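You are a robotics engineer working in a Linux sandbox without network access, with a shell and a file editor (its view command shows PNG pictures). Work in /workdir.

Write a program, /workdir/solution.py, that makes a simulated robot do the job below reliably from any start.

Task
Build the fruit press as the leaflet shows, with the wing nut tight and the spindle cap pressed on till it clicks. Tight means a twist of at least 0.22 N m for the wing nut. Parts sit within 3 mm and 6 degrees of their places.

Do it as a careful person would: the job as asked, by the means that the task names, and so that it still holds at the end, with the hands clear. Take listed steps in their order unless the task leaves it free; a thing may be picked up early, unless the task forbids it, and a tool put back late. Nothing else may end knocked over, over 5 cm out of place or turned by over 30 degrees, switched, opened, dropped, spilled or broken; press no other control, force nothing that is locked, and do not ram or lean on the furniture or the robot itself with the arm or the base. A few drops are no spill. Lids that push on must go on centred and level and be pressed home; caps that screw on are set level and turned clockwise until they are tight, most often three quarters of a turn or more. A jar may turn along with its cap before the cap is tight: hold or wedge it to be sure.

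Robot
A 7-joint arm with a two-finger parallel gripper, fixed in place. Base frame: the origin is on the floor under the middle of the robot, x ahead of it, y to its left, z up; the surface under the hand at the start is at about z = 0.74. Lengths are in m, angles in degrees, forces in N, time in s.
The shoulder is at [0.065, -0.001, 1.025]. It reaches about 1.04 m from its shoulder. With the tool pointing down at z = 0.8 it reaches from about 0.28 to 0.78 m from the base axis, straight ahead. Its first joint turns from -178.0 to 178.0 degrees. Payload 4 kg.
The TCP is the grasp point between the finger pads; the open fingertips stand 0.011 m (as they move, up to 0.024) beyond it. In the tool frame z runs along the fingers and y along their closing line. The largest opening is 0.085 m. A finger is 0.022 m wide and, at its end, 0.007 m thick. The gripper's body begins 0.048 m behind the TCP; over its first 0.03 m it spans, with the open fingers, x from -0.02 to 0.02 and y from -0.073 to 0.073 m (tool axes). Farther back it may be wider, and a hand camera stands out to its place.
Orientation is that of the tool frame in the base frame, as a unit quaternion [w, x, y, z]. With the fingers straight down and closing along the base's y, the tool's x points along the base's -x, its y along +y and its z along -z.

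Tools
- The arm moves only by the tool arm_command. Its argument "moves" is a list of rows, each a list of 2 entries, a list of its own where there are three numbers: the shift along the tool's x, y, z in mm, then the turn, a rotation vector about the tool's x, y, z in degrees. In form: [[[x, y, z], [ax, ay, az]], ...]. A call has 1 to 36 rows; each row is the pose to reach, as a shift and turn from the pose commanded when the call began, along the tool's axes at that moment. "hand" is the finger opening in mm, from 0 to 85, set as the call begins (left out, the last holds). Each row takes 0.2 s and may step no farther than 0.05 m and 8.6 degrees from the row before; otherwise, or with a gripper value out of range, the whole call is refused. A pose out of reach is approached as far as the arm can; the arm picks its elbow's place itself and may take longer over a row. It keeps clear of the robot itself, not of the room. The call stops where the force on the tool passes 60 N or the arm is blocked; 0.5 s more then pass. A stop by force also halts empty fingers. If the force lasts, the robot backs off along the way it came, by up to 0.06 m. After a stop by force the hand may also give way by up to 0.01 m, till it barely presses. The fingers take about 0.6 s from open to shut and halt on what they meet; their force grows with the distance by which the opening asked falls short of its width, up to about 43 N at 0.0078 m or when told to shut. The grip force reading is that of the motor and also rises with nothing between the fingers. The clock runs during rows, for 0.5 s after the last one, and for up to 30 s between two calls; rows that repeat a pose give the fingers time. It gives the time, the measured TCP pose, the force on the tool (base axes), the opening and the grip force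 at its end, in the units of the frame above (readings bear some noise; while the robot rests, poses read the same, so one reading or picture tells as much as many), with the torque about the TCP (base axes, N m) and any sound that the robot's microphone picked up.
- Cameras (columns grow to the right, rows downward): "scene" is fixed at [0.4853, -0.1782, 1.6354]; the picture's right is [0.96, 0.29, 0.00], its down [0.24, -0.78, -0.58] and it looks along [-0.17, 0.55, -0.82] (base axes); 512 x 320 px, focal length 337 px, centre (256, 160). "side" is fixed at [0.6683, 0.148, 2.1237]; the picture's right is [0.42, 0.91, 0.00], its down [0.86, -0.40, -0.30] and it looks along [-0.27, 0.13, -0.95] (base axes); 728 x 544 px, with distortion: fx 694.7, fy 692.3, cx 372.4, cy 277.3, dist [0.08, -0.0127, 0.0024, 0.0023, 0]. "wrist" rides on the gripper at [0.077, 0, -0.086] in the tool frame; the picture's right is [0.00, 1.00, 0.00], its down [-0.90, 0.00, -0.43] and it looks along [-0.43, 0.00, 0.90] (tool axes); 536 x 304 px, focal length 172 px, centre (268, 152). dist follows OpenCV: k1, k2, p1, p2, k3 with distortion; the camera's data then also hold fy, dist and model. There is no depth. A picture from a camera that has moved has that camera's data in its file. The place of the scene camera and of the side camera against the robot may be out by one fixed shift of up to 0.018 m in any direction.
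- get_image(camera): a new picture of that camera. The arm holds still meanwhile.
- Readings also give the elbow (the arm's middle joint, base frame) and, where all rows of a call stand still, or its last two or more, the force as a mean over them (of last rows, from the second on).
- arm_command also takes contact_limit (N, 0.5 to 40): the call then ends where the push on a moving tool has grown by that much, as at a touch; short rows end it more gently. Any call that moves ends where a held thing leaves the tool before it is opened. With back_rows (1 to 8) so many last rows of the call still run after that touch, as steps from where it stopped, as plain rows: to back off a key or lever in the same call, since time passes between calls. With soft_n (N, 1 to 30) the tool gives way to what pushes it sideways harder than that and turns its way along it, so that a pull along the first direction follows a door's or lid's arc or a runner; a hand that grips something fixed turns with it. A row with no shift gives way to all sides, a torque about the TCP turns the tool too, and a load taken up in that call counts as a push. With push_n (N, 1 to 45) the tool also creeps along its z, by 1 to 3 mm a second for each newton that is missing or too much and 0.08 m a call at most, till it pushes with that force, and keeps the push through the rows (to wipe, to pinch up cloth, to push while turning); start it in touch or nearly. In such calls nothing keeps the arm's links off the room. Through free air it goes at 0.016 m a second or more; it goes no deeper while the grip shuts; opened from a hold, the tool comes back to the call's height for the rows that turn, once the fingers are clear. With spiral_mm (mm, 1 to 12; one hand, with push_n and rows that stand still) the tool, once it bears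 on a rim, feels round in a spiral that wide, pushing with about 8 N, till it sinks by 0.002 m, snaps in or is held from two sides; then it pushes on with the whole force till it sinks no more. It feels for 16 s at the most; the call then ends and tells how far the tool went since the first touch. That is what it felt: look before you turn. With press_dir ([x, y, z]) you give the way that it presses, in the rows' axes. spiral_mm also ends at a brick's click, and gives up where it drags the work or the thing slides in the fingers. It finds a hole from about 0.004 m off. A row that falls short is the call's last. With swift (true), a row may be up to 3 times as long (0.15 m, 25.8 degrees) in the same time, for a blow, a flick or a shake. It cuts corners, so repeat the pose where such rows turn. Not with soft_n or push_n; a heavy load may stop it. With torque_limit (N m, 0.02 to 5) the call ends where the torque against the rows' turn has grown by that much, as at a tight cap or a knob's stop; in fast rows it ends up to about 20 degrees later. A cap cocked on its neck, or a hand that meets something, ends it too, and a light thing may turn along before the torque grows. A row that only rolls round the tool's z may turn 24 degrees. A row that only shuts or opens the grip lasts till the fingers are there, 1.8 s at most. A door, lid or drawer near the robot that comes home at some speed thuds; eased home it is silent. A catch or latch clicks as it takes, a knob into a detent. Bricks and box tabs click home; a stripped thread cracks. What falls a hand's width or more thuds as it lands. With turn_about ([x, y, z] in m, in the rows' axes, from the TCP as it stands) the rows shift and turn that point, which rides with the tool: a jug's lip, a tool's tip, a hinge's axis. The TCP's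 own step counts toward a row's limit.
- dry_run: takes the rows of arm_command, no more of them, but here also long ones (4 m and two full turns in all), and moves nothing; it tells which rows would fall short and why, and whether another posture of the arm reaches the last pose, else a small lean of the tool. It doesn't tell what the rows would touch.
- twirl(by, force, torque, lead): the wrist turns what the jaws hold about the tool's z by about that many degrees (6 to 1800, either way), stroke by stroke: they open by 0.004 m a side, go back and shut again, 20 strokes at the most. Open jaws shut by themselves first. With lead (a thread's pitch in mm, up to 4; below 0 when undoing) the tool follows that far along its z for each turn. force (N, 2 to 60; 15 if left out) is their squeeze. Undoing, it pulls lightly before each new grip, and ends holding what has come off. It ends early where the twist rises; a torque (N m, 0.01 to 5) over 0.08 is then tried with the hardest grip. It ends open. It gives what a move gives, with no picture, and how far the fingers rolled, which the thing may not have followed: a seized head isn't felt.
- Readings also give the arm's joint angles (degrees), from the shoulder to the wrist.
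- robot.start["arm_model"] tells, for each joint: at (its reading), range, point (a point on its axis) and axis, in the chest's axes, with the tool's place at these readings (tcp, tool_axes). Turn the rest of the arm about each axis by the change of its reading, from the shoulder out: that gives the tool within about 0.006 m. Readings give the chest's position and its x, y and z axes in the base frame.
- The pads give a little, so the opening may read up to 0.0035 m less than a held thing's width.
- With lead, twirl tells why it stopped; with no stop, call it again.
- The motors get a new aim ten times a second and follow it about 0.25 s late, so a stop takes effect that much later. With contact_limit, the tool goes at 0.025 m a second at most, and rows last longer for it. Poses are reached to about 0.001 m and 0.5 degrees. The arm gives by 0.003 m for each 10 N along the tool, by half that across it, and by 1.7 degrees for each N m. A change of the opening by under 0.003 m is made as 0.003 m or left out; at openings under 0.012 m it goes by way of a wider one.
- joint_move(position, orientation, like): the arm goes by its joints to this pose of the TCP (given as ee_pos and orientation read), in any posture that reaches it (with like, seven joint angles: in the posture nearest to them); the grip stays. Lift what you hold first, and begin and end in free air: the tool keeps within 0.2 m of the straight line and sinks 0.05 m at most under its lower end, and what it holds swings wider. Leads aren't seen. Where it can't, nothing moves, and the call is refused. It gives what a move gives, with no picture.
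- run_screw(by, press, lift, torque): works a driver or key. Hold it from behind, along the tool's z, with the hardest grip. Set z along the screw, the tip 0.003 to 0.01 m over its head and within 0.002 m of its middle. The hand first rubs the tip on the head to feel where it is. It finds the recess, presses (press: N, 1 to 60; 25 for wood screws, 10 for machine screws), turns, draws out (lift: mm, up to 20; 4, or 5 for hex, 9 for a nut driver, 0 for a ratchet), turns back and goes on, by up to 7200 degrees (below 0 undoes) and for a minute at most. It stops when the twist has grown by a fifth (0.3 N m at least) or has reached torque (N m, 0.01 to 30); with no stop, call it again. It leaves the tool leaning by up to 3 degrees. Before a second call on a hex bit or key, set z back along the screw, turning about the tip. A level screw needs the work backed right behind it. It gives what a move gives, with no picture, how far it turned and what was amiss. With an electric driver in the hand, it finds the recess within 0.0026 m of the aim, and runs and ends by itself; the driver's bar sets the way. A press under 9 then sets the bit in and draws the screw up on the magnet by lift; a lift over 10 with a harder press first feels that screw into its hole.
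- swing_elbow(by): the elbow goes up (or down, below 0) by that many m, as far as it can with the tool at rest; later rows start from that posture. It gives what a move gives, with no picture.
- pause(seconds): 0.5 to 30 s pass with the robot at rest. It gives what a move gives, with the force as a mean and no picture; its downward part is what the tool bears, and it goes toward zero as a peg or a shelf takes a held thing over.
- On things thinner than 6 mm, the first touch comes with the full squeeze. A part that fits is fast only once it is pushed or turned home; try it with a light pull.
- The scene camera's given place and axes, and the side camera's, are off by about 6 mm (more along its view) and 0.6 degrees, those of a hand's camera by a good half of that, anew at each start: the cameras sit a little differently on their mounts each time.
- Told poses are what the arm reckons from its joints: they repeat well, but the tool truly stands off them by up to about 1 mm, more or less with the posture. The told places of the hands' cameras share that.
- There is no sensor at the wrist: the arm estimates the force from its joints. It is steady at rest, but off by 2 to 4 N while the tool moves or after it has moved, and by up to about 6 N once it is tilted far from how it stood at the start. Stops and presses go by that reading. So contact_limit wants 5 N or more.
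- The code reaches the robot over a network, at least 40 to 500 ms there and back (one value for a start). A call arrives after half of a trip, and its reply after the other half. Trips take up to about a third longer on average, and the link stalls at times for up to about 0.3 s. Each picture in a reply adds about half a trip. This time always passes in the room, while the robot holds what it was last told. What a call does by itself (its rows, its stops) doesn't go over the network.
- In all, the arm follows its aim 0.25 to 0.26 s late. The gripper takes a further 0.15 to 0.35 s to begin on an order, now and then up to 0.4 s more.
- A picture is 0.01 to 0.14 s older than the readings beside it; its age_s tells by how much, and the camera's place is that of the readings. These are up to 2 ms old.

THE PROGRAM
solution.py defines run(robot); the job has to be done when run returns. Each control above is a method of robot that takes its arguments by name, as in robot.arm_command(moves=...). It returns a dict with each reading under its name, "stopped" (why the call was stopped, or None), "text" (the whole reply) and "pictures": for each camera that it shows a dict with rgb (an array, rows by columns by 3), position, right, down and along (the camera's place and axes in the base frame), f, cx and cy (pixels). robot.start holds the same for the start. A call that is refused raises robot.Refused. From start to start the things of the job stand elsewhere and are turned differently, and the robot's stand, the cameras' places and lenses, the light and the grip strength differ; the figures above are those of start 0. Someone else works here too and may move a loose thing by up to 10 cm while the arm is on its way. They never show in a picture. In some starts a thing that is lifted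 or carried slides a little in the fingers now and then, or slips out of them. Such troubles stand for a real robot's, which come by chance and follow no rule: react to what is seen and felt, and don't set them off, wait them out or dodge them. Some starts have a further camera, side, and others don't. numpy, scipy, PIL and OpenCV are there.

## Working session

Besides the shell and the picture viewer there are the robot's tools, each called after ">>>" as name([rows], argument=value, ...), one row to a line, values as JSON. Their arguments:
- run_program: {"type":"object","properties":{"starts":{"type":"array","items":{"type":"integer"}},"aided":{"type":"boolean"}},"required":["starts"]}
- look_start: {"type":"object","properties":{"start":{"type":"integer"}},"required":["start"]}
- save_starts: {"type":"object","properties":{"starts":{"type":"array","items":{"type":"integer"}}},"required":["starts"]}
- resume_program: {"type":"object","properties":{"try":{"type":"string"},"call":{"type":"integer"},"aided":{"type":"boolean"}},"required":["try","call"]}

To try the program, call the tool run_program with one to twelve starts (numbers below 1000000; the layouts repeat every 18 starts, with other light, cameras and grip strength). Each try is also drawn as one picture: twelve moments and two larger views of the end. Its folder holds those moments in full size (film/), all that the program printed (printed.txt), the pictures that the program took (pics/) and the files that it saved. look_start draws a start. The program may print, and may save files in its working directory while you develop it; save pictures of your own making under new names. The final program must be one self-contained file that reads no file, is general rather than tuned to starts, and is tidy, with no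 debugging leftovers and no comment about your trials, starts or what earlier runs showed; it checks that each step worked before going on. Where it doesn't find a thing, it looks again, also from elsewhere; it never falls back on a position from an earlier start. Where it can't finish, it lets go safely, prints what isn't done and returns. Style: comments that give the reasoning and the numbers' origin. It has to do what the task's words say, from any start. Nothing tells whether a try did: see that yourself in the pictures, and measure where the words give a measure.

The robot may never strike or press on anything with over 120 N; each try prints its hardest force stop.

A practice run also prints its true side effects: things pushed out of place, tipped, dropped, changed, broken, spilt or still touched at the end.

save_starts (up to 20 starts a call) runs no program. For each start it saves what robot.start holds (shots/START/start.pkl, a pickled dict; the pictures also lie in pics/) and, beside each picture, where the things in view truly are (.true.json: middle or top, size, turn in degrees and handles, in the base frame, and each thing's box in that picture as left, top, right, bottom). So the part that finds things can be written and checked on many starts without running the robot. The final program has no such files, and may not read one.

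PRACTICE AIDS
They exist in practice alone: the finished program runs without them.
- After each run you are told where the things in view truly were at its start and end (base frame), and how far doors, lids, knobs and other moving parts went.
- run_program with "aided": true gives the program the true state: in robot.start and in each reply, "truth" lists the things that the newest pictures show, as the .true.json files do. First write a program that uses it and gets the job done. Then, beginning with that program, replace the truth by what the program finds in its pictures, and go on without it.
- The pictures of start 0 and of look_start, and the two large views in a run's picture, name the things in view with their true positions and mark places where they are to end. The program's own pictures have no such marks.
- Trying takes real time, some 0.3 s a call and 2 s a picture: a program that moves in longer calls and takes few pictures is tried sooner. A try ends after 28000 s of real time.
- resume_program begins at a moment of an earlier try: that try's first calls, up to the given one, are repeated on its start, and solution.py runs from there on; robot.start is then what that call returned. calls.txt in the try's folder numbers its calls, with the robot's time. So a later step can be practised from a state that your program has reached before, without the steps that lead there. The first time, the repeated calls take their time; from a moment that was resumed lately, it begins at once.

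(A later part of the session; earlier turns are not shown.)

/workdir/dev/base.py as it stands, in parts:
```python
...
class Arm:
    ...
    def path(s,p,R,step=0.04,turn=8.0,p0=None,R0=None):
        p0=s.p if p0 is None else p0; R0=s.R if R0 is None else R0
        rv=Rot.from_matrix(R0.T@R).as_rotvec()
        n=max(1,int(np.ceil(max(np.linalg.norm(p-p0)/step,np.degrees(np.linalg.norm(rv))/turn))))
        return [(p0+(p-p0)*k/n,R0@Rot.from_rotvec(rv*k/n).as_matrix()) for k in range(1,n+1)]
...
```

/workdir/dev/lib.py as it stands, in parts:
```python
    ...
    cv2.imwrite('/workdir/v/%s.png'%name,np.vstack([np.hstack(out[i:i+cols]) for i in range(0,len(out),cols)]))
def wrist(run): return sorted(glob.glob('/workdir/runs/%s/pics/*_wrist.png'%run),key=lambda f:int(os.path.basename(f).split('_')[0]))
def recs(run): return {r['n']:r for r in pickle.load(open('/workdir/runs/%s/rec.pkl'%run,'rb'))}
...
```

>>> run_program(starts=[9012,9013,9014,9015,9016,9017,9018,9019,9020,9021,9022,9023])

```text
start 9012: the program ran to its end; ended at 670 s after 327 calls; force stops 0; side effects: none; picture: runs/063_start9012/film.png
truly, at the start (base frame, m): press stand middle [0.326, 0.555, 0.847], turned 27.0 degrees; drain disc middle [0.146, 0.433, 0.752], turned -54.0 degrees; pressing plate middle [0.593, 0.205, 0.782], turned 137.0 degrees; basket hoop middle [0.056, 0.746, 0.748], turned -64.0 degrees; pressing block middle [0.58, 0.45, 0.75], turned -6.0 degrees; thrust collar middle [-0.002, 0.48, 0.745], turned -25.0 degrees; oak stave middle [0.201, 0.682, 0.793], turned -45.0 degrees; oak stave middle [0.49, 0.336, 0.793], turned -58.0 degrees; oak stave middle [0.108, 0.589, 0.793], turned -45.0 degrees; oak stave middle [0.378, 0.267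, 0.793], turned -58.0 degrees; oak stave middle [0.528, 0.359, 0.793], turned -58.0 degrees; oak stave middle [0.139, 0.62, 0.793], turned -45.0 degrees; oak stave middle [0.415, 0.29, 0.793], turned -58.0 degrees; oak stave middle [0.046, 0.527, 0.793], turned -45.0 degrees; oak stave middle [0.17, 0.651, 0.793], turned -45.0 degrees; oak stave middle [0.453, 0.313, 0.793], turned -58.0 degrees
truly, at the end (base frame, m): press stand middle [0.326, 0.555, 0.847], turned 27.0 degrees; drain disc middle [0.321, 0.567, 0.794], turned -73.0 degrees; pressing plate middle [0.32, 0.567, 0.848], turned 164.0 degrees; basket hoop middle [0.319, 0.565, 0.872], turned -85.0 degrees; pressing block middle [0.319, 0.567, 0.901], turned 27.0 degrees; thrust collar middle [0.32, 0.566, 0.916], turned -59.0 degrees; oak stave middle [0.352, 0.615, 0.829], turned -34.0 degrees; oak stave middle [0.378, 0.564, 0.829], turned -93.0 degrees; oak stave middle [0.272, 0.599, 0.829], turned -123.0 degrees; oak stave middle [0.317, 0.509, 0.829], turned -4.0 degrees; oak stave middle [0.372, 0.593, 0.829], turned -63.0 degrees; oak stave middle [0.295, 0.618, 0.829], turned 27.0 degrees; oak stave middle [0.347, 0.515, 0.829], turned -154.0 degrees; oak stave middle [0.268, 0.541, 0.829], turned -63.0 degrees; oak stave middle [0.324, 0.624, 0.829], turned -4.0 degrees; oak stave middle [0.369, 0.535, 0.829], turned -123.0 degrees
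The fruit press is built.

start 9013: the program ran to its end; ended at 743 s after 375 calls; force stops 0; side effects: none; picture: runs/063_start9013/film.png
truly, at the start (base frame, m): press stand middle [0.453, 0.459, 0.847], turned -55.0 degrees; drain disc middle [0.261, 0.359, 0.752], turned -42.0 degrees; pressing plate middle [0.711, 0.109, 0.782], turned 129.0 degrees; basket hoop middle [0.13, 0.679, 0.748], turned -62.0 degrees; pressing block middle [0.556, 0.269, 0.75], turned -116.0 degrees; thrust collar middle [0.449, 0.249, 0.745], turned -121.0 degrees; oak stave middle [0.338, 0.584, 0.793], turned -49.0 degrees; oak stave middle [0.706, 0.281, 0.793], turned -43.0 degrees; oak stave middle [0.238, 0.497, 0.793], turned -49.0 degrees; oak stave middle [0.616, 0.184, 0.793], turned -43.0 degrees; oak stave middle [0.735, 0.313, 0.793], turned -43.0 degrees; oak stave middle [0.271, 0.526, 0.793], turned -49.0 degrees; oak stave middle [0.646, 0.216, 0.793], turned -43.0 degrees; oak stave middle [0.172, 0.439, 0.793], turned -49.0 degrees; oak stave middle [0.305, 0.555, 0.793], turned -49.0 degrees; oak stave middle [0.676, 0.249, 0.793], turned -43.0 degrees
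truly, at the end (base frame, m): press stand middle [0.452, 0.459, 0.847], turned -55.0 degrees; drain disc middle [0.463, 0.467, 0.794], turned -52.0 degrees; pressing plate middle [0.463, 0.467, 0.848], turned 162.0 degrees; basket hoop middle [0.463, 0.467, 0.872], turned -96.0 degrees; pressing block middle [0.462, 0.467, 0.901], turned -55.0 degrees; thrust collar middle [0.463, 0.467, 0.916], turned -101.0 degrees; oak stave middle [0.487, 0.519, 0.829], turned -25.0 degrees; oak stave middle [0.439, 0.414, 0.829], turned -25.0 degrees; oak stave middle [0.41, 0.491, 0.829], turned -115.0 degrees; oak stave middle [0.497, 0.419, 0.829], turned 35.0 degrees; oak stave middle [0.521, 0.472, 0.829], turned 95.0 degrees; oak stave middle [0.429, 0.514, 0.829], turned 35.0 degrees; oak stave middle [0.516, 0.443, 0.829], turned -115.0 degrees; oak stave middle [0.416, 0.433, 0.829], turned -55.0 degrees; oak stave middle [0.458, 0.525, 0.829], turned 4.0 degrees; oak stave middle [0.51, 0.5, 0.829], turned -55.0 degrees
The fruit press is built.

start 9014: the program ran to its end; ended at 732 s after 362 calls; force stops 0; side effects: none; picture: runs/063_start9014/film.png
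truly, at the start (base frame, m): press stand middle [0.399, 0.459, 0.847], turned -48.0 degrees; drain disc middle [0.223, 0.3, 0.752], turned 20.0 degrees; pressing plate middle [0.714, 0.247, 0.782], turned 172.0 degrees; basket hoop middle [0.05, 0.698, 0.748], turned -40.0 degrees; pressing block middle [0.553, 0.403, 0.75], turned 39.0 degrees; thrust collar middle [0.29, 0.55, 0.745], turned 103.0 degrees; oak stave middle [0.25, 0.619, 0.793], turned -50.0 degrees; oak stave middle [0.532, 0.27, 0.793], turned -47.0 degrees; oak stave middle [0.15, 0.534, 0.793], turned -50.0 degrees; oak stave middle [0.435, 0.181, 0.793], turned -47.0 degrees; oak stave middle [0.565, 0.3, 0.793], turned -47.0 degrees; oak stave middle [0.183, 0.562, 0.793], turned -50.0 degrees; oak stave middle [0.468, 0.211, 0.793], turned -47.0 degrees; oak stave middle [0.083, 0.477, 0.793], turned -50.0 degrees; oak stave middle [0.216, 0.591, 0.793], turned -50.0 degrees; oak stave middle [0.5, 0.241, 0.793], turned -47.0 degrees
truly, at the end (base frame, m): press stand middle [0.399, 0.459, 0.847], turned -48.0 degrees; drain disc middle [0.408, 0.468, 0.794], turned 17.0 degrees; pressing plate middle [0.409, 0.467, 0.848], turned 169.0 degrees; basket hoop middle [0.409, 0.468, 0.872], turned -70.0 degrees; pressing block middle [0.408, 0.468, 0.901], turned 132.0 degrees; thrust collar middle [0.408, 0.468, 0.916], turned 85.0 degrees; oak stave middle [0.427, 0.523, 0.829], turned -18.0 degrees; oak stave middle [0.452, 0.506, 0.829], turned -49.0 degrees; oak stave middle [0.353, 0.486, 0.829], turned -109.0 degrees; oak stave middle [0.42, 0.41, 0.829], turned 12.0 degrees; oak stave middle [0.465, 0.479, 0.829], turned -79.0 degrees; oak stave middle [0.37, 0.511, 0.829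], turned -139.0 degrees; oak stave middle [0.447, 0.424, 0.829], turned -138.0 degrees; oak stave middle [0.365, 0.429, 0.829], turned -48.0 degrees; oak stave middle [0.397, 0.524, 0.829], turned 11.0 degrees; oak stave middle [0.464, 0.449, 0.829], turned -108.0 degrees
The fruit press is built.

start 9015: the program ran to its end; ended at 666 s after 326 calls; force stops 0; side effects: none; picture: runs/063_start9015/film.png
truly, at the start (base frame, m): press stand middle [0.359, 0.451, 0.847], turned -46.0 degrees; drain disc middle [0.182, 0.362, 0.752], turned 55.0 degrees; pressing plate middle [0.761, 0.218, 0.782], turned -67.0 degrees; basket hoop middle [0.029, 0.69, 0.748], turned -60.0 degrees; pressing block middle [0.519, 0.384, 0.75], turned -143.0 degrees; thrust collar middle [0.321, 0.647, 0.745], turned -143.0 degrees; oak stave middle [0.227, 0.666, 0.793], turned -47.0 degrees; oak stave middle [0.518, 0.268, 0.793], turned -45.0 degrees; oak stave middle [0.131, 0.575, 0.793], turned -47.0 degrees; oak stave middle [0.425, 0.174, 0.793], turned -45.0 degrees; oak stave middle [0.549, 0.299, 0.793], turned -45.0 degrees; oak stave middle [0.163, 0.605, 0.793], turned -47.0 degrees; oak stave middle [0.456, 0.205, 0.793], turned -45.0 degrees; oak stave middle [0.066, 0.515, 0.793], turned -47.0 degrees; oak stave middle [0.195, 0.635, 0.793], turned -47.0 degrees; oak stave middle [0.487, 0.236, 0.793], turned -45.0 degrees
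truly, at the end (base frame, m): press stand middle [0.359, 0.451, 0.847], turned -46.0 degrees; drain disc middle [0.368, 0.46, 0.794], turned 69.0 degrees; pressing plate middle [0.369, 0.46, 0.848], turned -54.0 degrees; basket hoop middle [0.369, 0.461, 0.872], turned -92.0 degrees; pressing block middle [0.368, 0.461, 0.901], turned -46.0 degrees; thrust collar middle [0.368, 0.46, 0.916], turned -159.0 degrees; oak stave middle [0.41, 0.5, 0.829], turned -46.0 degrees; oak stave middle [0.425, 0.444, 0.829], turned -105.0 degrees; oak stave middle [0.328, 0.502, 0.829], turned -136.0 degrees; oak stave middle [0.353, 0.404, 0.829], turned -16.0 degrees; oak stave middle [0.425, 0.474, 0.829], turned -76.0 degrees; oak stave middle [0.355, 0.517, 0.829], turned 14.0 degrees; oak stave middle [0.383, 0.404, 0.829], turned 14.0 degrees; oak stave middle [0.312, 0.447, 0.829], turned -76.0 degrees; oak stave middle [0.385, 0.516, 0.829], turned -16.0 degrees; oak stave middle [0.409, 0.418, 0.829], turned -136.0 degrees
The fruit press is built.

start 9016: the program ran to its end; ended at 722 s after 342 calls; force stops 0; side effects: none; picture: runs/063_start9016/film.png
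truly, at the start (base frame, m): press stand middle [0.522, 0.436, 0.847], turned -135.0 degrees; drain disc middle [0.323, 0.487, 0.752], turned -35.0 degrees; pressing plate middle [0.669, 0.11, 0.782], turned 164.0 degrees; basket hoop middle [0.143, 0.723, 0.748], turned 32.0 degrees; pressing block middle [0.755, 0.306, 0.75], turned 168.0 degrees; thrust collar middle [0.425, 0.346, 0.745], turned -63.0 degrees; oak stave middle [0.319, 0.659, 0.793], turned -41.0 degrees; oak stave middle [0.623, 0.308, 0.793], turned -44.0 degrees; oak stave middle [0.233, 0.559, 0.793], turned -41.0 degrees; oak stave middle [0.532, 0.213, 0.793], turned -44.0 degrees; oak stave middle [0.653, 0.34, 0.793], turned -44.0 degrees; oak stave middle [0.262, 0.592, 0.793], turned -41.0 degrees; oak stave middle [0.562, 0.244, 0.793], turned -44.0 degrees; oak stave middle [0.175, 0.492, 0.793], turned -41.0 degrees; oak stave middle [0.29, 0.625, 0.793], turned -41.0 degrees; oak stave middle [0.592, 0.276, 0.793], turned -44.0 degrees
truly, at the end (base frame, m): press stand middle [0.522, 0.436, 0.847], turned -135.0 degrees; drain disc middle [0.531, 0.428, 0.794], turned -67.0 degrees; pressing plate middle [0.532, 0.428, 0.848], turned 157.0 degrees; basket hoop middle [0.532, 0.427, 0.872], turned -12.0 degrees; pressing block middle [0.532, 0.427, 0.901], turned -136.0 degrees; thrust collar middle [0.532, 0.428, 0.916], turned -69.0 degrees; oak stave middle [0.516, 0.483, 0.829], turned -165.0 degrees; oak stave middle [0.587, 0.412, 0.829], turned -105.0 degrees; oak stave middle [0.49, 0.468, 0.829], turned 45.0 degrees; oak stave middle [0.516, 0.371, 0.829], turned -16.0 degrees; oak stave middle [0.588, 0.442, 0.829], turned -75.0 degrees; oak stave middle [0.573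, 0.468, 0.829], turned -45.0 degrees; oak stave middle [0.546, 0.371, 0.829], turned 15.0 degrees; oak stave middle [0.475, 0.412, 0.829], turned -75.0 degrees; oak stave middle [0.547, 0.483, 0.829], turned -15.0 degrees; oak stave middle [0.572, 0.386, 0.829], turned -135.0 degrees
The fruit press is built.

start 9017: the program ran to its end; ended at 641 s after 324 calls; force stops 0; side effects: none; picture: runs/063_start9017/film.png
truly, at the start (base frame, m): press stand middle [0.375, 0.585, 0.847], turned -135.0 degrees; drain disc middle [0.258, 0.453, 0.752], turned -52.0 degrees; pressing plate middle [0.552, 0.153, 0.782], turned 63.0 degrees; basket hoop middle [0.06, 0.75, 0.748], turned 73.0 degrees; pressing block middle [0.56, 0.493, 0.75], turned 169.0 degrees; thrust collar middle [0.363, 0.392, 0.745], turned 173.0 degrees; oak stave middle [0.328, 0.769, 0.793], turned -42.0 degrees; oak stave middle [0.504, 0.377, 0.793], turned -35.0 degrees; oak stave middle [0.24, 0.671, 0.793], turned -42.0 degrees; oak stave middle [0.428, 0.269, 0.793], turned -35.0 degrees; oak stave middle [0.529, 0.413, 0.793], turned -35.0 degrees; oak stave middle [0.269, 0.704, 0.793], turned -42.0 degrees; oak stave middle [0.453, 0.305, 0.793], turned -35.0 degrees; oak stave middle [0.18, 0.606, 0.793], turned -42.0 degrees; oak stave middle [0.299, 0.736, 0.793], turned -42.0 degrees; oak stave middle [0.479, 0.341, 0.793], turned -35.0 degrees
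truly, at the end (base frame, m): press stand middle [0.375, 0.585, 0.847], turned -136.0 degrees; drain disc middle [0.384, 0.577, 0.794], turned -38.0 degrees; pressing plate middle [0.385, 0.577, 0.848], turned 96.0 degrees; basket hoop middle [0.385, 0.578, 0.872], turned 43.0 degrees; pressing block middle [0.385, 0.577, 0.901], turned -136.0 degrees; thrust collar middle [0.385, 0.577, 0.916], turned -173.0 degrees; oak stave middle [0.343, 0.535, 0.829], turned -46.0 degrees; oak stave middle [0.426, 0.616, 0.829], turned -45.0 degrees; oak stave middle [0.4, 0.632, 0.829], turned -16.0 degrees; oak stave middle [0.399, 0.52, 0.829], turned 15.0 degrees; oak stave middle [0.441, 0.59, 0.829], turned -75.0 degrees; oak stave middle [0.344, 0.617, 0.829], turned -136.0 degrees; oak stave middle [0.425, 0.534, 0.829], turned -135.0 degrees; oak stave middle [0.328, 0.562, 0.829], turned -75.0 degrees; oak stave middle [0.329, 0.592, 0.829], turned -104.0 degrees; oak stave middle [0.44, 0.561, 0.829], turned -105.0 degrees
The fruit press is built.

start 9018: the program ran to its end; ended at 668 s after 328 calls; force stops 0; side effects: none; picture: runs/063_start9018/film.png
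truly, at the start (base frame, m): press stand middle [0.337, 0.479, 0.847], turned -45.0 degrees; drain disc middle [0.146, 0.418, 0.752], turned -35.0 degrees; pressing plate middle [0.551, 0.105, 0.782], turned -156.0 degrees; basket hoop middle [0.061, 0.736, 0.748], turned -133.0 degrees; pressing block middle [0.426, 0.34, 0.75], turned -136.0 degrees; thrust collar middle [0.205, 0.57, 0.745], turned -10.0 degrees; oak stave middle [0.22, 0.682, 0.793], turned -53.0 degrees; oak stave middle [0.491, 0.283, 0.793], turned -45.0 degrees; oak stave middle [0.115, 0.602, 0.793], turned -53.0 degrees; oak stave middle [0.397, 0.19, 0.793], turned -45.0 degrees; oak stave middle [0.522, 0.314, 0.793], turned -45.0 degrees; oak stave middle [0.15, 0.629, 0.793], turned -53.0 degrees; oak stave middle [0.428, 0.221, 0.793], turned -45.0 degrees; oak stave middle [0.045, 0.549, 0.793], turned -53.0 degrees; oak stave middle [0.185, 0.656, 0.793], turned -53.0 degrees; oak stave middle [0.459, 0.252, 0.793], turned -45.0 degrees
truly, at the end (base frame, m): press stand middle [0.337, 0.479, 0.847], turned -45.0 degrees; drain disc middle [0.346, 0.489, 0.794], turned -21.0 degrees; pressing plate middle [0.347, 0.488, 0.848], turned -66.0 degrees; basket hoop middle [0.346, 0.487, 0.872], turned -162.0 degrees; pressing block middle [0.347, 0.488, 0.901], turned -45.0 degrees; thrust collar middle [0.346, 0.488, 0.916], turned -23.0 degrees; oak stave middle [0.387, 0.529, 0.829], turned -45.0 degrees; oak stave middle [0.402, 0.473, 0.829], turned -106.0 degrees; oak stave middle [0.305, 0.529, 0.829], turned -135.0 degrees; oak stave middle [0.332, 0.432, 0.829], turned -16.0 degrees; oak stave middle [0.402, 0.503, 0.829], turned -76.0 degrees; oak stave middle [0.331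, 0.544, 0.829], turned 16.0 degrees; oak stave middle [0.362, 0.432, 0.829], turned 15.0 degrees; oak stave middle [0.29, 0.473, 0.829], turned -75.0 degrees; oak stave middle [0.361, 0.544, 0.829], turned -15.0 degrees; oak stave middle [0.387, 0.447, 0.829], turned -134.0 degrees
The fruit press is built.

start 9019: the program ran to its end; ended at 663 s after 336 calls; force stops 0; side effects: none; picture: runs/063_start9019/film.png
truly, at the start (base frame, m): press stand middle [0.37, 0.515, 0.847], turned -147.0 degrees; drain disc middle [0.387, 0.211, 0.752], turned 68.0 degrees; pressing plate middle [0.64, 0.152, 0.782], turned -100.0 degrees; basket hoop middle [0.051, 0.776, 0.748], turned 52.0 degrees; pressing block middle [0.562, 0.46, 0.75], turned 67.0 degrees; thrust collar middle [0.014, 0.631, 0.745], turned 130.0 degrees; oak stave middle [0.238, 0.71, 0.793], turned -44.0 degrees; oak stave middle [0.617, 0.389, 0.793], turned -45.0 degrees; oak stave middle [0.146, 0.615, 0.793], turned -44.0 degrees; oak stave middle [0.524, 0.296, 0.793], turned -45.0 degrees; oak stave middle [0.648, 0.421, 0.793], turned -45.0 degrees; oak stave middle [0.177, 0.647, 0.793], turned -44.0 degrees; oak stave middle [0.555, 0.327, 0.793], turned -45.0 degrees; oak stave middle [0.085, 0.552, 0.793], turned -44.0 degrees; oak stave middle [0.207, 0.678, 0.793], turned -44.0 degrees; oak stave middle [0.586, 0.358, 0.793], turned -45.0 degrees
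truly, at the end (base frame, m): press stand middle [0.37, 0.515, 0.847], turned -147.0 degrees; drain disc middle [0.377, 0.504, 0.794], turned 101.0 degrees; pressing plate middle [0.377, 0.504, 0.848], turned -36.0 degrees; basket hoop middle [0.377, 0.504, 0.872], turned 10.0 degrees; pressing block middle [0.377, 0.505, 0.901], turned 34.0 degrees; thrust collar middle [0.377, 0.504, 0.916], turned 89.0 degrees; oak stave middle [0.403, 0.556, 0.829], turned 154.0 degrees; oak stave middle [0.426, 0.536, 0.829], turned -57.0 degrees; oak stave middle [0.325, 0.53, 0.829], turned -117.0 degrees; oak stave middle [0.409, 0.455, 0.829], turned -148.0 degrees; oak stave middle [0.351, 0.452, 0.829], turned -27.0 degrees; oak stave middle [0.345, 0.552, 0.829], turned 34.0 degrees; oak stave middle [0.429, 0.478, 0.829], turned -116.0 degrees; oak stave middle [0.328, 0.472, 0.829], turned -56.0 degrees; oak stave middle [0.373, 0.562, 0.829], turned 3.0 degrees; oak stave middle [0.435, 0.507, 0.829], turned -87.0 degrees
The fruit press is built.

start 9020: the program ran to its end; ended at 724 s after 358 calls; force stops 0; side effects: none; picture: runs/063_start9020/film.png
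truly, at the start (base frame, m): press stand middle [0.435, 0.518, 0.847], turned -46.0 degrees; drain disc middle [0.259, 0.429, 0.752], turned 148.0 degrees; pressing plate middle [0.67, 0.153, 0.782], turned -28.0 degrees; basket hoop middle [0.08, 0.732, 0.748], turned 110.0 degrees; pressing block middle [0.598, 0.456, 0.75], turned -15.0 degrees; thrust collar middle [0.339, 0.637, 0.745], turned 16.0 degrees; oak stave middle [0.307, 0.718, 0.793], turned -45.0 degrees; oak stave middle [0.687, 0.358, 0.793], turned -46.0 degrees; oak stave middle [0.214, 0.624, 0.793], turned -45.0 degrees; oak stave middle [0.592, 0.266, 0.793], turned -46.0 degrees; oak stave middle [0.719, 0.388, 0.793], turned -46.0 degrees; oak stave middle [0.245, 0.656, 0.793], turned -45.0 degrees; oak stave middle [0.624, 0.296, 0.793], turned -46.0 degrees; oak stave middle [0.152, 0.562, 0.793], turned -45.0 degrees; oak stave middle [0.276, 0.687, 0.793], turned -45.0 degrees; oak stave middle [0.655, 0.327, 0.793], turned -46.0 degrees
truly, at the end (base frame, m): press stand middle [0.45, 0.537, 0.847], turned -51.0 degrees; drain disc middle [0.46, 0.546, 0.794], turned 126.0 degrees; pressing plate middle [0.46, 0.545, 0.848], turned 41.0 degrees; basket hoop middle [0.461, 0.547, 0.872], turned 91.0 degrees; pressing block middle [0.461, 0.545, 0.901], turned -51.0 degrees; thrust collar middle [0.46, 0.546, 0.916], turned 16.0 degrees; oak stave middle [0.415, 0.509, 0.829], turned -52.0 degrees; oak stave middle [0.505, 0.581, 0.829], turned -51.0 degrees; oak stave middle [0.424, 0.591, 0.829], turned -142.0 degrees; oak stave middle [0.496, 0.5, 0.829], turned -142.0 degrees; oak stave middle [0.439, 0.491, 0.829], turned -22.0 degrees; oak stave middle [0.451, 0.603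, 0.829], turned 10.0 degrees; oak stave middle [0.514, 0.524, 0.829], turned -111.0 degrees; oak stave middle [0.403, 0.537, 0.829], turned -81.0 degrees; oak stave middle [0.481, 0.599, 0.829], turned -20.0 degrees; oak stave middle [0.517, 0.554, 0.829], turned -81.0 degrees
The fruit press is built.

start 9021: the program ran to its end; ended at 643 s after 326 calls; force stops 0; side effects: none; picture: runs/063_start9021/film.png
truly, at the start (base frame, m): press stand middle [0.423, 0.511, 0.847], turned 21.0 degrees; drain disc middle [0.225, 0.388, 0.752], turned -50.0 degrees; pressing plate middle [0.731, 0.106, 0.782], turned 146.0 degrees; basket hoop middle [0.076, 0.741, 0.748], turned 87.0 degrees; pressing block middle [0.508, 0.357, 0.75], turned 43.0 degrees; thrust collar middle [0.382, 0.254, 0.745], turned -76.0 degrees; oak stave middle [0.256, 0.629, 0.793], turned -42.0 degrees; oak stave middle [0.617, 0.247, 0.793], turned -45.0 degrees; oak stave middle [0.167, 0.531, 0.793], turned -42.0 degrees; oak stave middle [0.524, 0.153, 0.793], turned -45.0 degrees; oak stave middle [0.648, 0.278, 0.793], turned -45.0 degrees; oak stave middle [0.197, 0.564, 0.793], turned -42.0 degrees; oak stave middle [0.555, 0.184, 0.793], turned -45.0 degrees; oak stave middle [0.108, 0.466, 0.793], turned -42.0 degrees; oak stave middle [0.227, 0.596, 0.793], turned -42.0 degrees; oak stave middle [0.586, 0.216, 0.793], turned -45.0 degrees
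truly, at the end (base frame, m): press stand middle [0.423, 0.511, 0.847], turned 21.0 degrees; drain disc middle [0.419, 0.523, 0.794], turned -74.0 degrees; pressing plate middle [0.418, 0.524, 0.848], turned 178.0 degrees; basket hoop middle [0.418, 0.524, 0.872], turned 32.0 degrees; pressing block middle [0.419, 0.524, 0.901], turned 20.0 degrees; thrust collar middle [0.419, 0.524, 0.916], turned -47.0 degrees; oak stave middle [0.428, 0.581, 0.829], turned -9.0 degrees; oak stave middle [0.455, 0.569, 0.829], turned -39.0 degrees; oak stave middle [0.361, 0.533, 0.829], turned -99.0 degrees; oak stave middle [0.439, 0.469, 0.829], turned 21.0 degrees; oak stave middle [0.473, 0.544, 0.829], turned -68.0 degrees; oak stave middle [0.373, 0.56, 0.829], turned 51.0 degrees; oak stave middle [0.463, 0.487, 0.829], turned -129.0 degrees; oak stave middle [0.381, 0.479, 0.829], turned -39.0 degrees; oak stave middle [0.398, 0.578, 0.829], turned 21.0 degrees; oak stave middle [0.476, 0.514, 0.829], turned -100.0 degrees
The fruit press is built.

start 9022: the program ran to its end; ended at 616 s after 324 calls; force stops 0; side effects: none; picture: runs/063_start9022/film.png
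truly, at the start (base frame, m): press stand middle [0.476, 0.464, 0.847], turned 131.0 degrees; drain disc middle [0.394, 0.648, 0.752], turned -62.0 degrees; pressing plate middle [0.721, 0.285, 0.782], turned -121.0 degrees; basket hoop middle [0.135, 0.785, 0.748], turned -34.0 degrees; pressing block middle [0.58, 0.14, 0.75], turned -24.0 degrees; thrust collar middle [0.319, 0.559, 0.745], turned 9.0 degrees; oak stave middle [0.23, 0.658, 0.793], turned -46.0 degrees; oak stave middle [0.571, 0.314, 0.793], turned -43.0 degrees; oak stave middle [0.135, 0.566, 0.793], turned -46.0 degrees; oak stave middle [0.482, 0.217, 0.793], turned -43.0 degrees; oak stave middle [0.601, 0.346, 0.793], turned -43.0 degrees; oak stave middle [0.167, 0.597, 0.793], turned -46.0 degrees; oak stave middle [0.512, 0.249, 0.793], turned -43.0 degrees; oak stave middle [0.072, 0.504, 0.793], turned -46.0 degrees; oak stave middle [0.198, 0.627, 0.793], turned -46.0 degrees; oak stave middle [0.541, 0.282, 0.793], turned -43.0 degrees
truly, at the end (base frame, m): press stand middle [0.476, 0.464, 0.847], turned 131.0 degrees; drain disc middle [0.466, 0.456, 0.794], turned -96.0 degrees; pressing plate middle [0.466, 0.455, 0.848], turned -116.0 degrees; basket hoop middle [0.466, 0.456, 0.872], turned -83.0 degrees; pressing block middle [0.467, 0.455, 0.901], turned -48.0 degrees; thrust collar middle [0.467, 0.455, 0.916], turned -39.0 degrees; oak stave middle [0.485, 0.51, 0.829], turned -19.0 degrees; oak stave middle [0.51, 0.494, 0.829], turned -48.0 degrees; oak stave middle [0.411, 0.474, 0.829], turned -108.0 degrees; oak stave middle [0.478, 0.399, 0.829], turned 11.0 degrees; oak stave middle [0.523, 0.467, 0.829], turned -78.0 degrees; oak stave middle [0.428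, 0.499, 0.829], turned -138.0 degrees; oak stave middle [0.505, 0.412, 0.829], turned -139.0 degrees; oak stave middle [0.422, 0.417, 0.829], turned -49.0 degrees; oak stave middle [0.455, 0.513, 0.829], turned 11.0 degrees; oak stave middle [0.521, 0.437, 0.829], turned -109.0 degrees
The fruit press is built.

start 9023: the program ran to its end; ended at 677 s after 328 calls; force stops 0; side effects: none; picture: runs/063_start9023/film.png
truly, at the start (base frame, m): press stand middle [0.487, 0.532, 0.847], turned -129.0 degrees; drain disc middle [0.342, 0.409, 0.752], turned -19.0 degrees; pressing plate middle [0.807, 0.279, 0.782], turned -156.0 degrees; basket hoop middle [0.247, 0.84, 0.748], turned -118.0 degrees; pressing block middle [0.658, 0.126, 0.75], turned -110.0 degrees; thrust collar middle [0.105, 0.545, 0.745], turned -8.0 degrees; oak stave middle [0.362, 0.689, 0.793], turned -45.0 degrees; oak stave middle [0.672, 0.36, 0.793], turned -40.0 degrees; oak stave middle [0.269, 0.596, 0.793], turned -45.0 degrees; oak stave middle [0.587, 0.259, 0.793], turned -40.0 degrees; oak stave middle [0.7, 0.394, 0.793], turned -40.0 degrees; oak stave middle [0.3, 0.627, 0.793], turned -45.0 degrees; oak stave middle [0.615, 0.293, 0.793], turned -40.0 degrees; oak stave middle [0.206, 0.534, 0.793], turned -45.0 degrees; oak stave middle [0.331, 0.658, 0.793], turned -45.0 degrees; oak stave middle [0.644, 0.327, 0.793], turned -40.0 degrees
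truly, at the end (base frame, m): press stand middle [0.487, 0.532, 0.847], turned -129.0 degrees; drain disc middle [0.498, 0.524, 0.794], turned -30.0 degrees; pressing plate middle [0.497, 0.524, 0.848], turned -150.0 degrees; basket hoop middle [0.497, 0.525, 0.872], turned -158.0 degrees; pressing block middle [0.498, 0.524, 0.901], turned 51.0 degrees; thrust collar middle [0.497, 0.525, 0.916], turned -48.0 degrees; oak stave middle [0.534, 0.57, 0.829], turned -38.0 degrees; oak stave middle [0.555, 0.515, 0.829], turned -99.0 degrees; oak stave middle [0.452, 0.561, 0.829], turned 51.0 degrees; oak stave middle [0.489, 0.467, 0.829], turned -9.0 degrees; oak stave middle [0.552, 0.545, 0.829], turned -68.0 degrees; oak stave middle [0.476, 0.578, 0.829], turned 20.0 degrees; oak stave middle [0.519, 0.47, 0.829], turned 20.0 degrees; oak stave middle [0.443, 0.503, 0.829], turned -69.0 degrees; oak stave middle [0.506, 0.582, 0.829], turned -8.0 degrees; oak stave middle [0.543, 0.488, 0.829], turned -128.0 degrees
The fruit press is built.
```

```bash
cd /workdir; md5sum solution.py; ls runs | tail -20; ls runs/063_start9013 | head; cat runs/063_start9013/printed.txt; ls runs/063_start9013/pics | tail -5; ls runs/063_start9013/film
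```

```text
be9d25a844ef38ddf3fb459e0cfe6b1b  solution.py
061_start8014
061_start8019
061_start8020
061_start8021
062_start8019
062_start8021
062_start8022
062_start8023
063_start9012
063_start9013
063_start9014
063_start9015
063_start9016
063_start9017
063_start9018
063_start9019
063_start9020
063_start9021
063_start9022
063_start9023
calls.txt
film
film.png
pics
printed.txt
solution.py
The fruit press is built.
399_wrist.png
404_wrist.json
404_wrist.png
414_wrist.json
414_wrist.png
00_0s.png
01_27s.png
02_91s.png
03_124s.png
04_159s.png
05_205s.png
06_259s.png
07_335s.png
08_417s.png
09_493s.png
10_612s.png
11_743s.png
```

```bash
cd /workdir; python3 - <<'E'
import glob,cv2,numpy as np
ims=[]
for s in range(9012,9024):
    d=f'runs/063_start{s}'
    f=sorted(glob.glob(d+'/pics/*_wrist.png'))[-1]
    im=cv2.imread(f)
    cv2.putText(im,str(s),(5,20),0,0.7,(0,0,255),2)
    ims.append(im)
rows=[np.hstack(ims[i:i+3]) for i in range(0,12,3)]
cv2.imwrite('v/a.png',np.vstack(rows))
im=cv2.imread('runs/063_start9013/film.png');print(im.shape)
im=cv2.imread('runs/063_start9013/film/11_743s.png');print(im.shape)
E
```

```text
(1000, 1280, 3)
(400, 640, 3)
```

View /workdir/v/a.png

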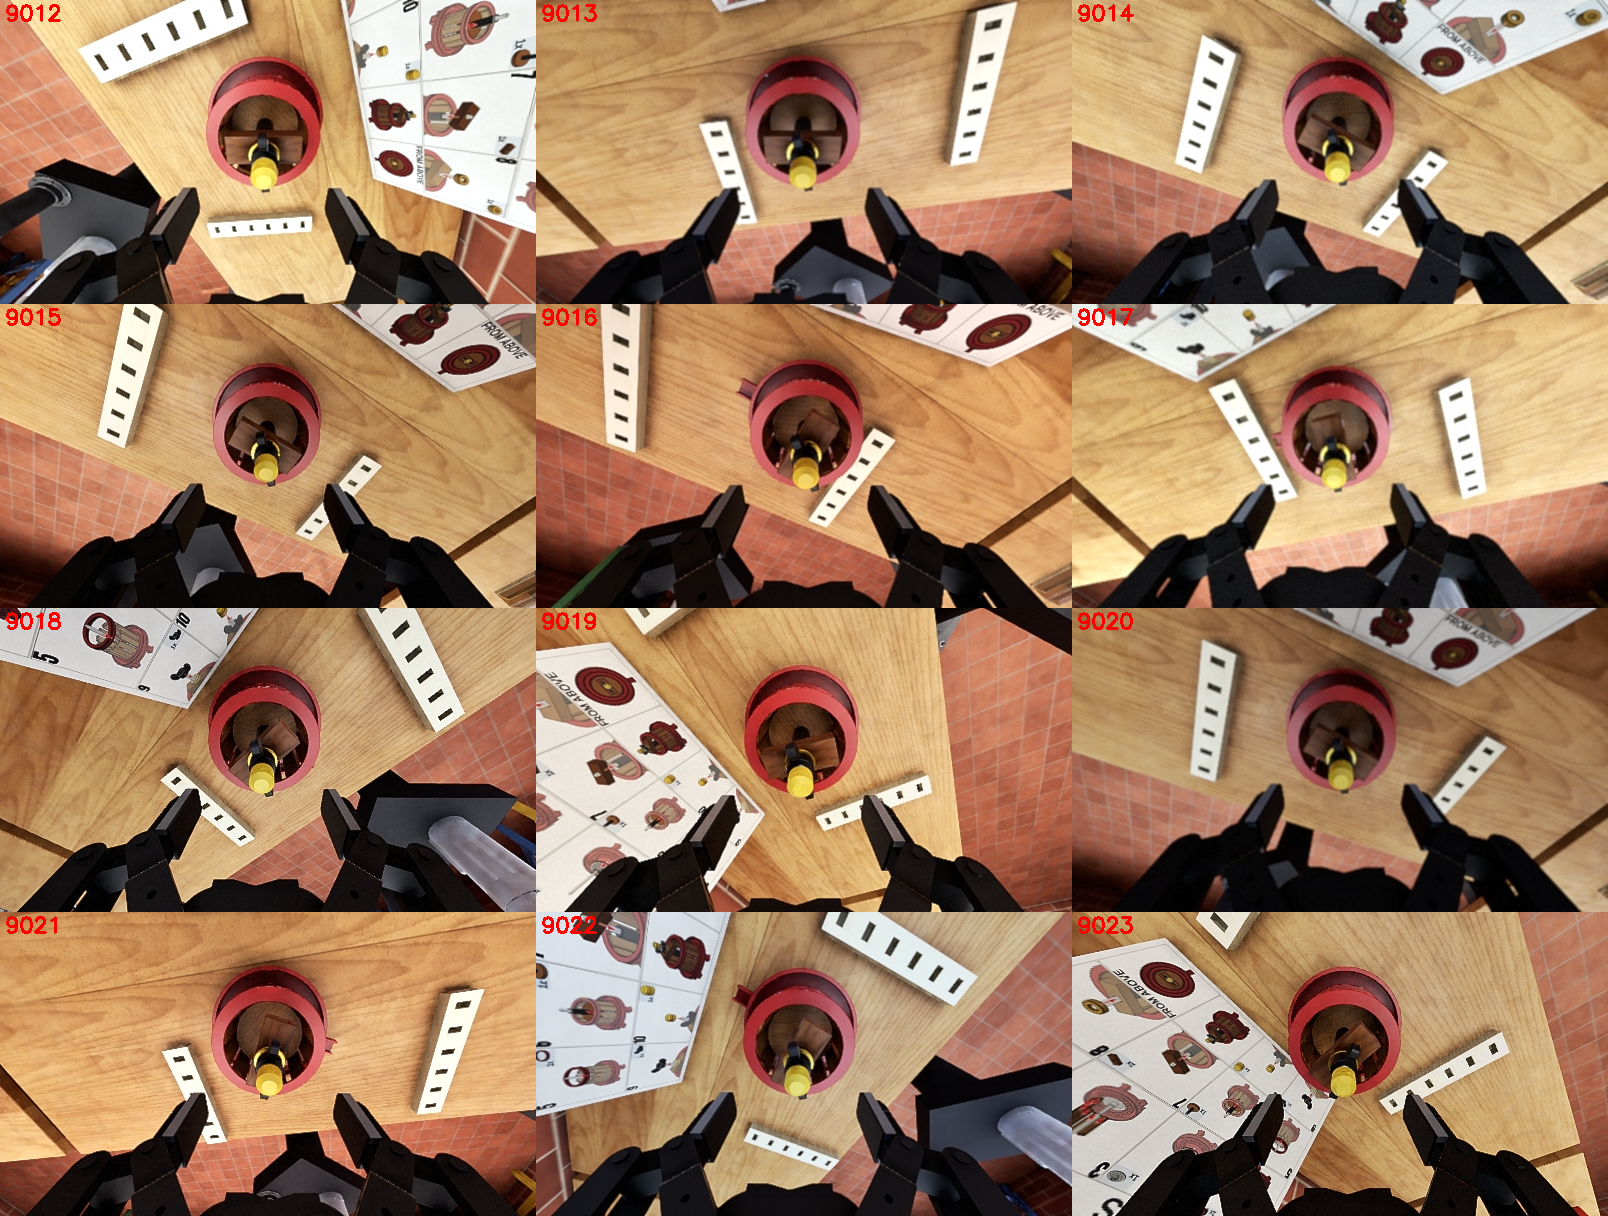

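View /workdir/runs/063_start9013/film.png

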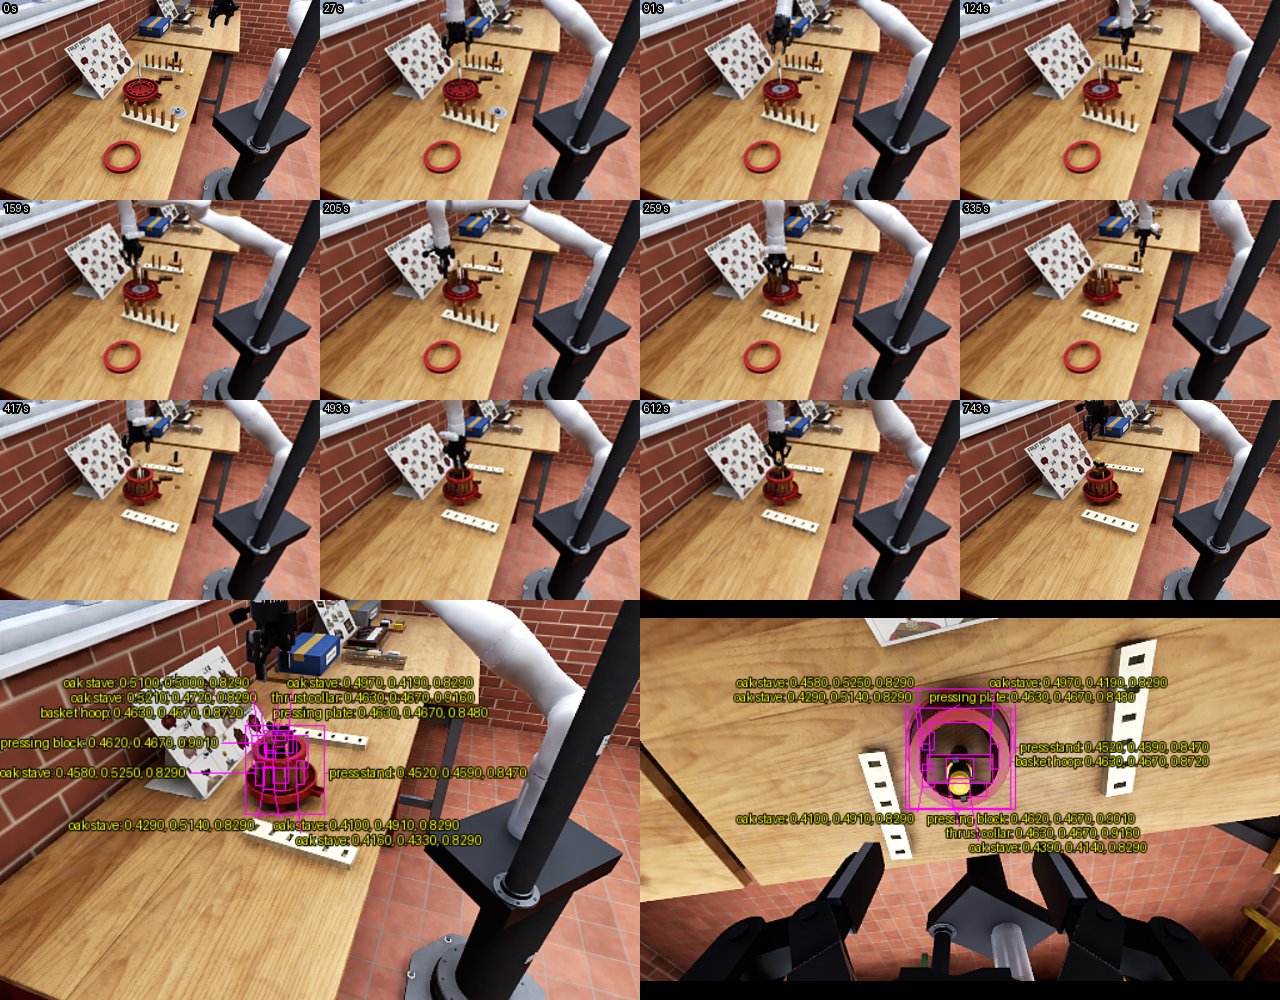

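```bash
cd /workdir; head -c 1500 runs/063_start9013/calls.txt; echo; for s in $(seq 9012 9023); do echo $s $(wc -l < runs/063_start$s/calls.txt) $(grep -ci -E "left the|thud|slip|leaves" runs/063_start$s/calls.txt); done; tail -30 runs/063_start9013/calls.txt | cut -c1-200; cat dev/hook.py | head -60; cat mk.sh
```

```text
1 3.9 s arm_command
2 4.1 s get_image
3 6.3 s arm_command
4 6.5 s get_image
5 8.8 s arm_command
6 9.0 s get_image
7 11.2 s arm_command
8 11.4 s get_image
9 13.8 s arm_command
10 13.9 s get_image
11 19.4 s arm_command
12 19.6 s get_image
13 23.1 s arm_command
14 23.2 s get_image
15 26.7 s arm_command
16 26.9 s get_image
17 30.3 s arm_command
18 30.5 s get_image
19 65.5 s arm_command
20 65.7 s get_image
21 68.4 s arm_command
22 70.4 s arm_command
23 71.4 s arm_command
24 75.7 s arm_command
25 75.9 s get_image
26 84.0 s arm_command
27 85.0 s arm_command
28 86.9 s arm_command
29 91.0 s arm_command
30 93.3 s arm_command
31 93.5 s get_image
32 103.1 s arm_command
33 103.3 s get_image
34 105.9 s arm_command
35 107.2 s arm_command
36 108.3 s arm_command
37 112.7 s arm_command
38 112.8 s get_image
39 115.2 s arm_command
40 117.0 s arm_command
41 118.3 s arm_command
42 118.5 s get_image
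43 123.7 s arm_command
44 123.9 s get_image
45 126.4 s arm_command
46 127.7 s arm_command
47 128.8 s arm_command
48 133.6 s arm_command
49 133.7 s get_image
50 135.9 s arm_command
51 137.0 s arm_command
52 137.2 s get_image
53 139.3 s arm_command
54 141.2 s arm_command
55 142.5 s arm_command
56 142.6 s get_image
57 146.7 s arm_command
58 146.8 s get_image
59 149.3 s arm_command
60 150.8 s arm_command
61 151.9 s arm_command
62 158.8 s arm_command
63 159.0 s get_image
64 160.3 s arm_command
65 160.5 s get_image
66 161.8 s arm_command
67 161.9 s get_image
68 164.1 s arm_command
69 165.5 s arm_command
70 16
9012 327 0
9013 375 0
9014 362 0
9015 326 0
9016 342 0
9017 324 0
9018 328 0
9019 336 0
9020 358 0
9021 326 0
9022 324 0
9023 328 0
346 694.0 s arm_command
347 697.2 s arm_command
348 698.1 s arm_command
349 699.7 s arm_command
350 703.9 s arm_command
351 705.2 s arm_command
352 706.5 s arm_command
353 707.8 s arm_command
354 709.2 s arm_command
355 711.2 s arm_command
356 711.4 s get_image
357 716.8 s arm_command
358 717.0 s get_image
359 719.6 s arm_command
360 721.6 s arm_command
361 722.7 s arm_command
362 727.5 s arm_command
363 727.7 s get_image
364 729.8 s arm_command
365 730.9 s arm_command
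366 732.0 s arm_command
367 733.1 s arm_command
368 734.2 s arm_command
369 735.2 s arm_command
370 736.5 s arm_command
371 737.8 s arm_command
372 739.7 s arm_command
373 739.9 s get_image
374 741.1 s arm_command
375 743.2 s arm_command


# ---- practice logging (not part of the final program)
import pickle as _pickle, time as _time, traceback as _tb
np.set_printoptions(suppress=True, linewidth=220, precision=4)
_S = {"n": 0, "t": 0.0, "truth": None, "rec": [], "depth": 0}
def say(*a):
    with open("log.txt", "a") as f: print("%3d %5.1f" % (_S["n"], _S["t"]), *a, file=f)
def _mm(v): return np.round(1000 * np.asarray(v), 1).tolist()
def _d(A, B): return _mm((inv(A) @ B)[:3, 3]), np.round(turn_between(A, B), 1).tolist()
class _Robot:
    def __init__(s, r): s.r, s.start, s.Refused = r, r.start, r.Refused
    def __getattr__(s, name):
        def call(**kw):
            out = getattr(s.r, name)(**kw); _S["n"] += 1; _S["t"] = out.get("t", _S["t"]); _S["reply"] = out
            if name == "get_image": _S["truth"] = out.get("truth")
            return out
        return call
def _true(name, near):
    t = _S["truth"]
    if not t: return None
    t = t["things"] if isinstance(t, dict) else t
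    t = [x for x in t if x["name"].split()[-1] == name]
    if not t: return None
    x = min(t, key=lambda x: norm(np.array(x["centre"]) - near))
    return x["centre"], x["yaw"], x["tilt"], x["foot_top_z"]
def _wrap(cls, name, after):
    if not hasattr(cls, name): return
    old = getattr(cls, name)
    def new(self, *a, **k):
        before = after(self, None, *a, first=True, **k)
        out = old(self, *a, **k)
        after(self, out, *a, first=False, before=before, **k)
        return out
    setattr(cls, name, new)
_read = Arm.read
def _read2(self, reply):
    _read(self, reply); self.reply = reply
Arm.read = _read2
_send = Arm.send
def _send2(self, poses, opening=None, **limits):
    try: return _send(self, poses, opening, **limits)
    finally:
        r = self.reply; extra = [l[:60] for l in r["text"].split("\n") if l.split(":")[0] not in ("t","ee_pos","orientation","ft_force","ft_torque","finger_gap","grasp_force","joint angles","elbow","chest position","chest axes","joints allow a turn about the tool's z of","mean force")]
        st, b, ro, _ = self.posture(self.pose)
        say("   send", len(poses), opening, limits or "", r["ee_pos"], "err", _mm((self.pose - poses[-1])[:3, 3]), round(norm(turn_between(self.pose, poses[-1])), 1), "F", r["ft_force"], "Tz", r["ft_torque"][2], "gap", r["finger_gap"],
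            "d%.3f j6 %.0f/%.0f j7 %.0f/%.0f j3 %.0f" % (st, b, r["joint angles"][5], ro, self.roll, r["joint angles"][2]), extra or "")
Arm.send = _send2
_look = Arm.look
def _look2(self):
    v = _look(self); v.n = _S["n"]; b = _S.get("bench")
    _S["rec"].append(dict(n=v.n, tool=v.tool, gap=v.gap, mount=self.mount, truth=_S["truth"],
        things=[(t.name, t.pose, b.things.index(t.on) if t.on in b.things else None, t is b.held) for t in b.things]))
    _pickle.dump(_S["rec"], open("rec.pkl", "wb"))
    return v
Arm.look = _look2
_fit = fit
def fit(views, shape, T, *a, **k):
    P, share = _fit(views, shape, T, *a, **k); _S["share"] = round(float(share), 2); return P, share
_settle = settle
#!/bin/bash
# mk.sh [extra files...]: builds solution.py from the sources
cd /workdir; cat src/p[0-9]*.py "$@" > solution.py; python3 -c "import ast;ast.parse(open('solution.py').read())" && wc -l solution.py
```

```bash
cd /workdir; cat > dev/sheet.py <<'E'
import glob,cv2,numpy as np,sys,os
d=sys.argv[1]; a=int(sys.argv[2]); b=int(sys.argv[3])
fs=sorted(glob.glob(d+'/pics/*_wrist.png'))
print(len(fs))
fs=fs[a:b]
ims=[]
for f in fs:
    im=cv2.resize(cv2.imread(f),(268,152),interpolation=cv2.INTER_AREA)
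    cv2.putText(im,os.path.basename(f)[:3],(3,14),0,0.5,(0,0,255),2)
    ims.append(im)
while len(ims)%6: ims.append(np.zeros_like(ims[0]))
cv2.imwrite(sys.argv[4] if len(sys.argv)>4 else 'v/a.png',np.vstack([np.hstack(ims[i:i+6]) for i in range(0,len(ims),6)]))
E
for s in 9012 9013 9014 9016 9019 9020; do echo $s $(ls runs/063_start$s/pics/*_wrist.png | wc -l); done; python3 dev/sheet.py runs/063_start9013 -48 1000
```

```text
9012 72
9013 81
9014 85
9016 81
9019 72
9020 89
81
```

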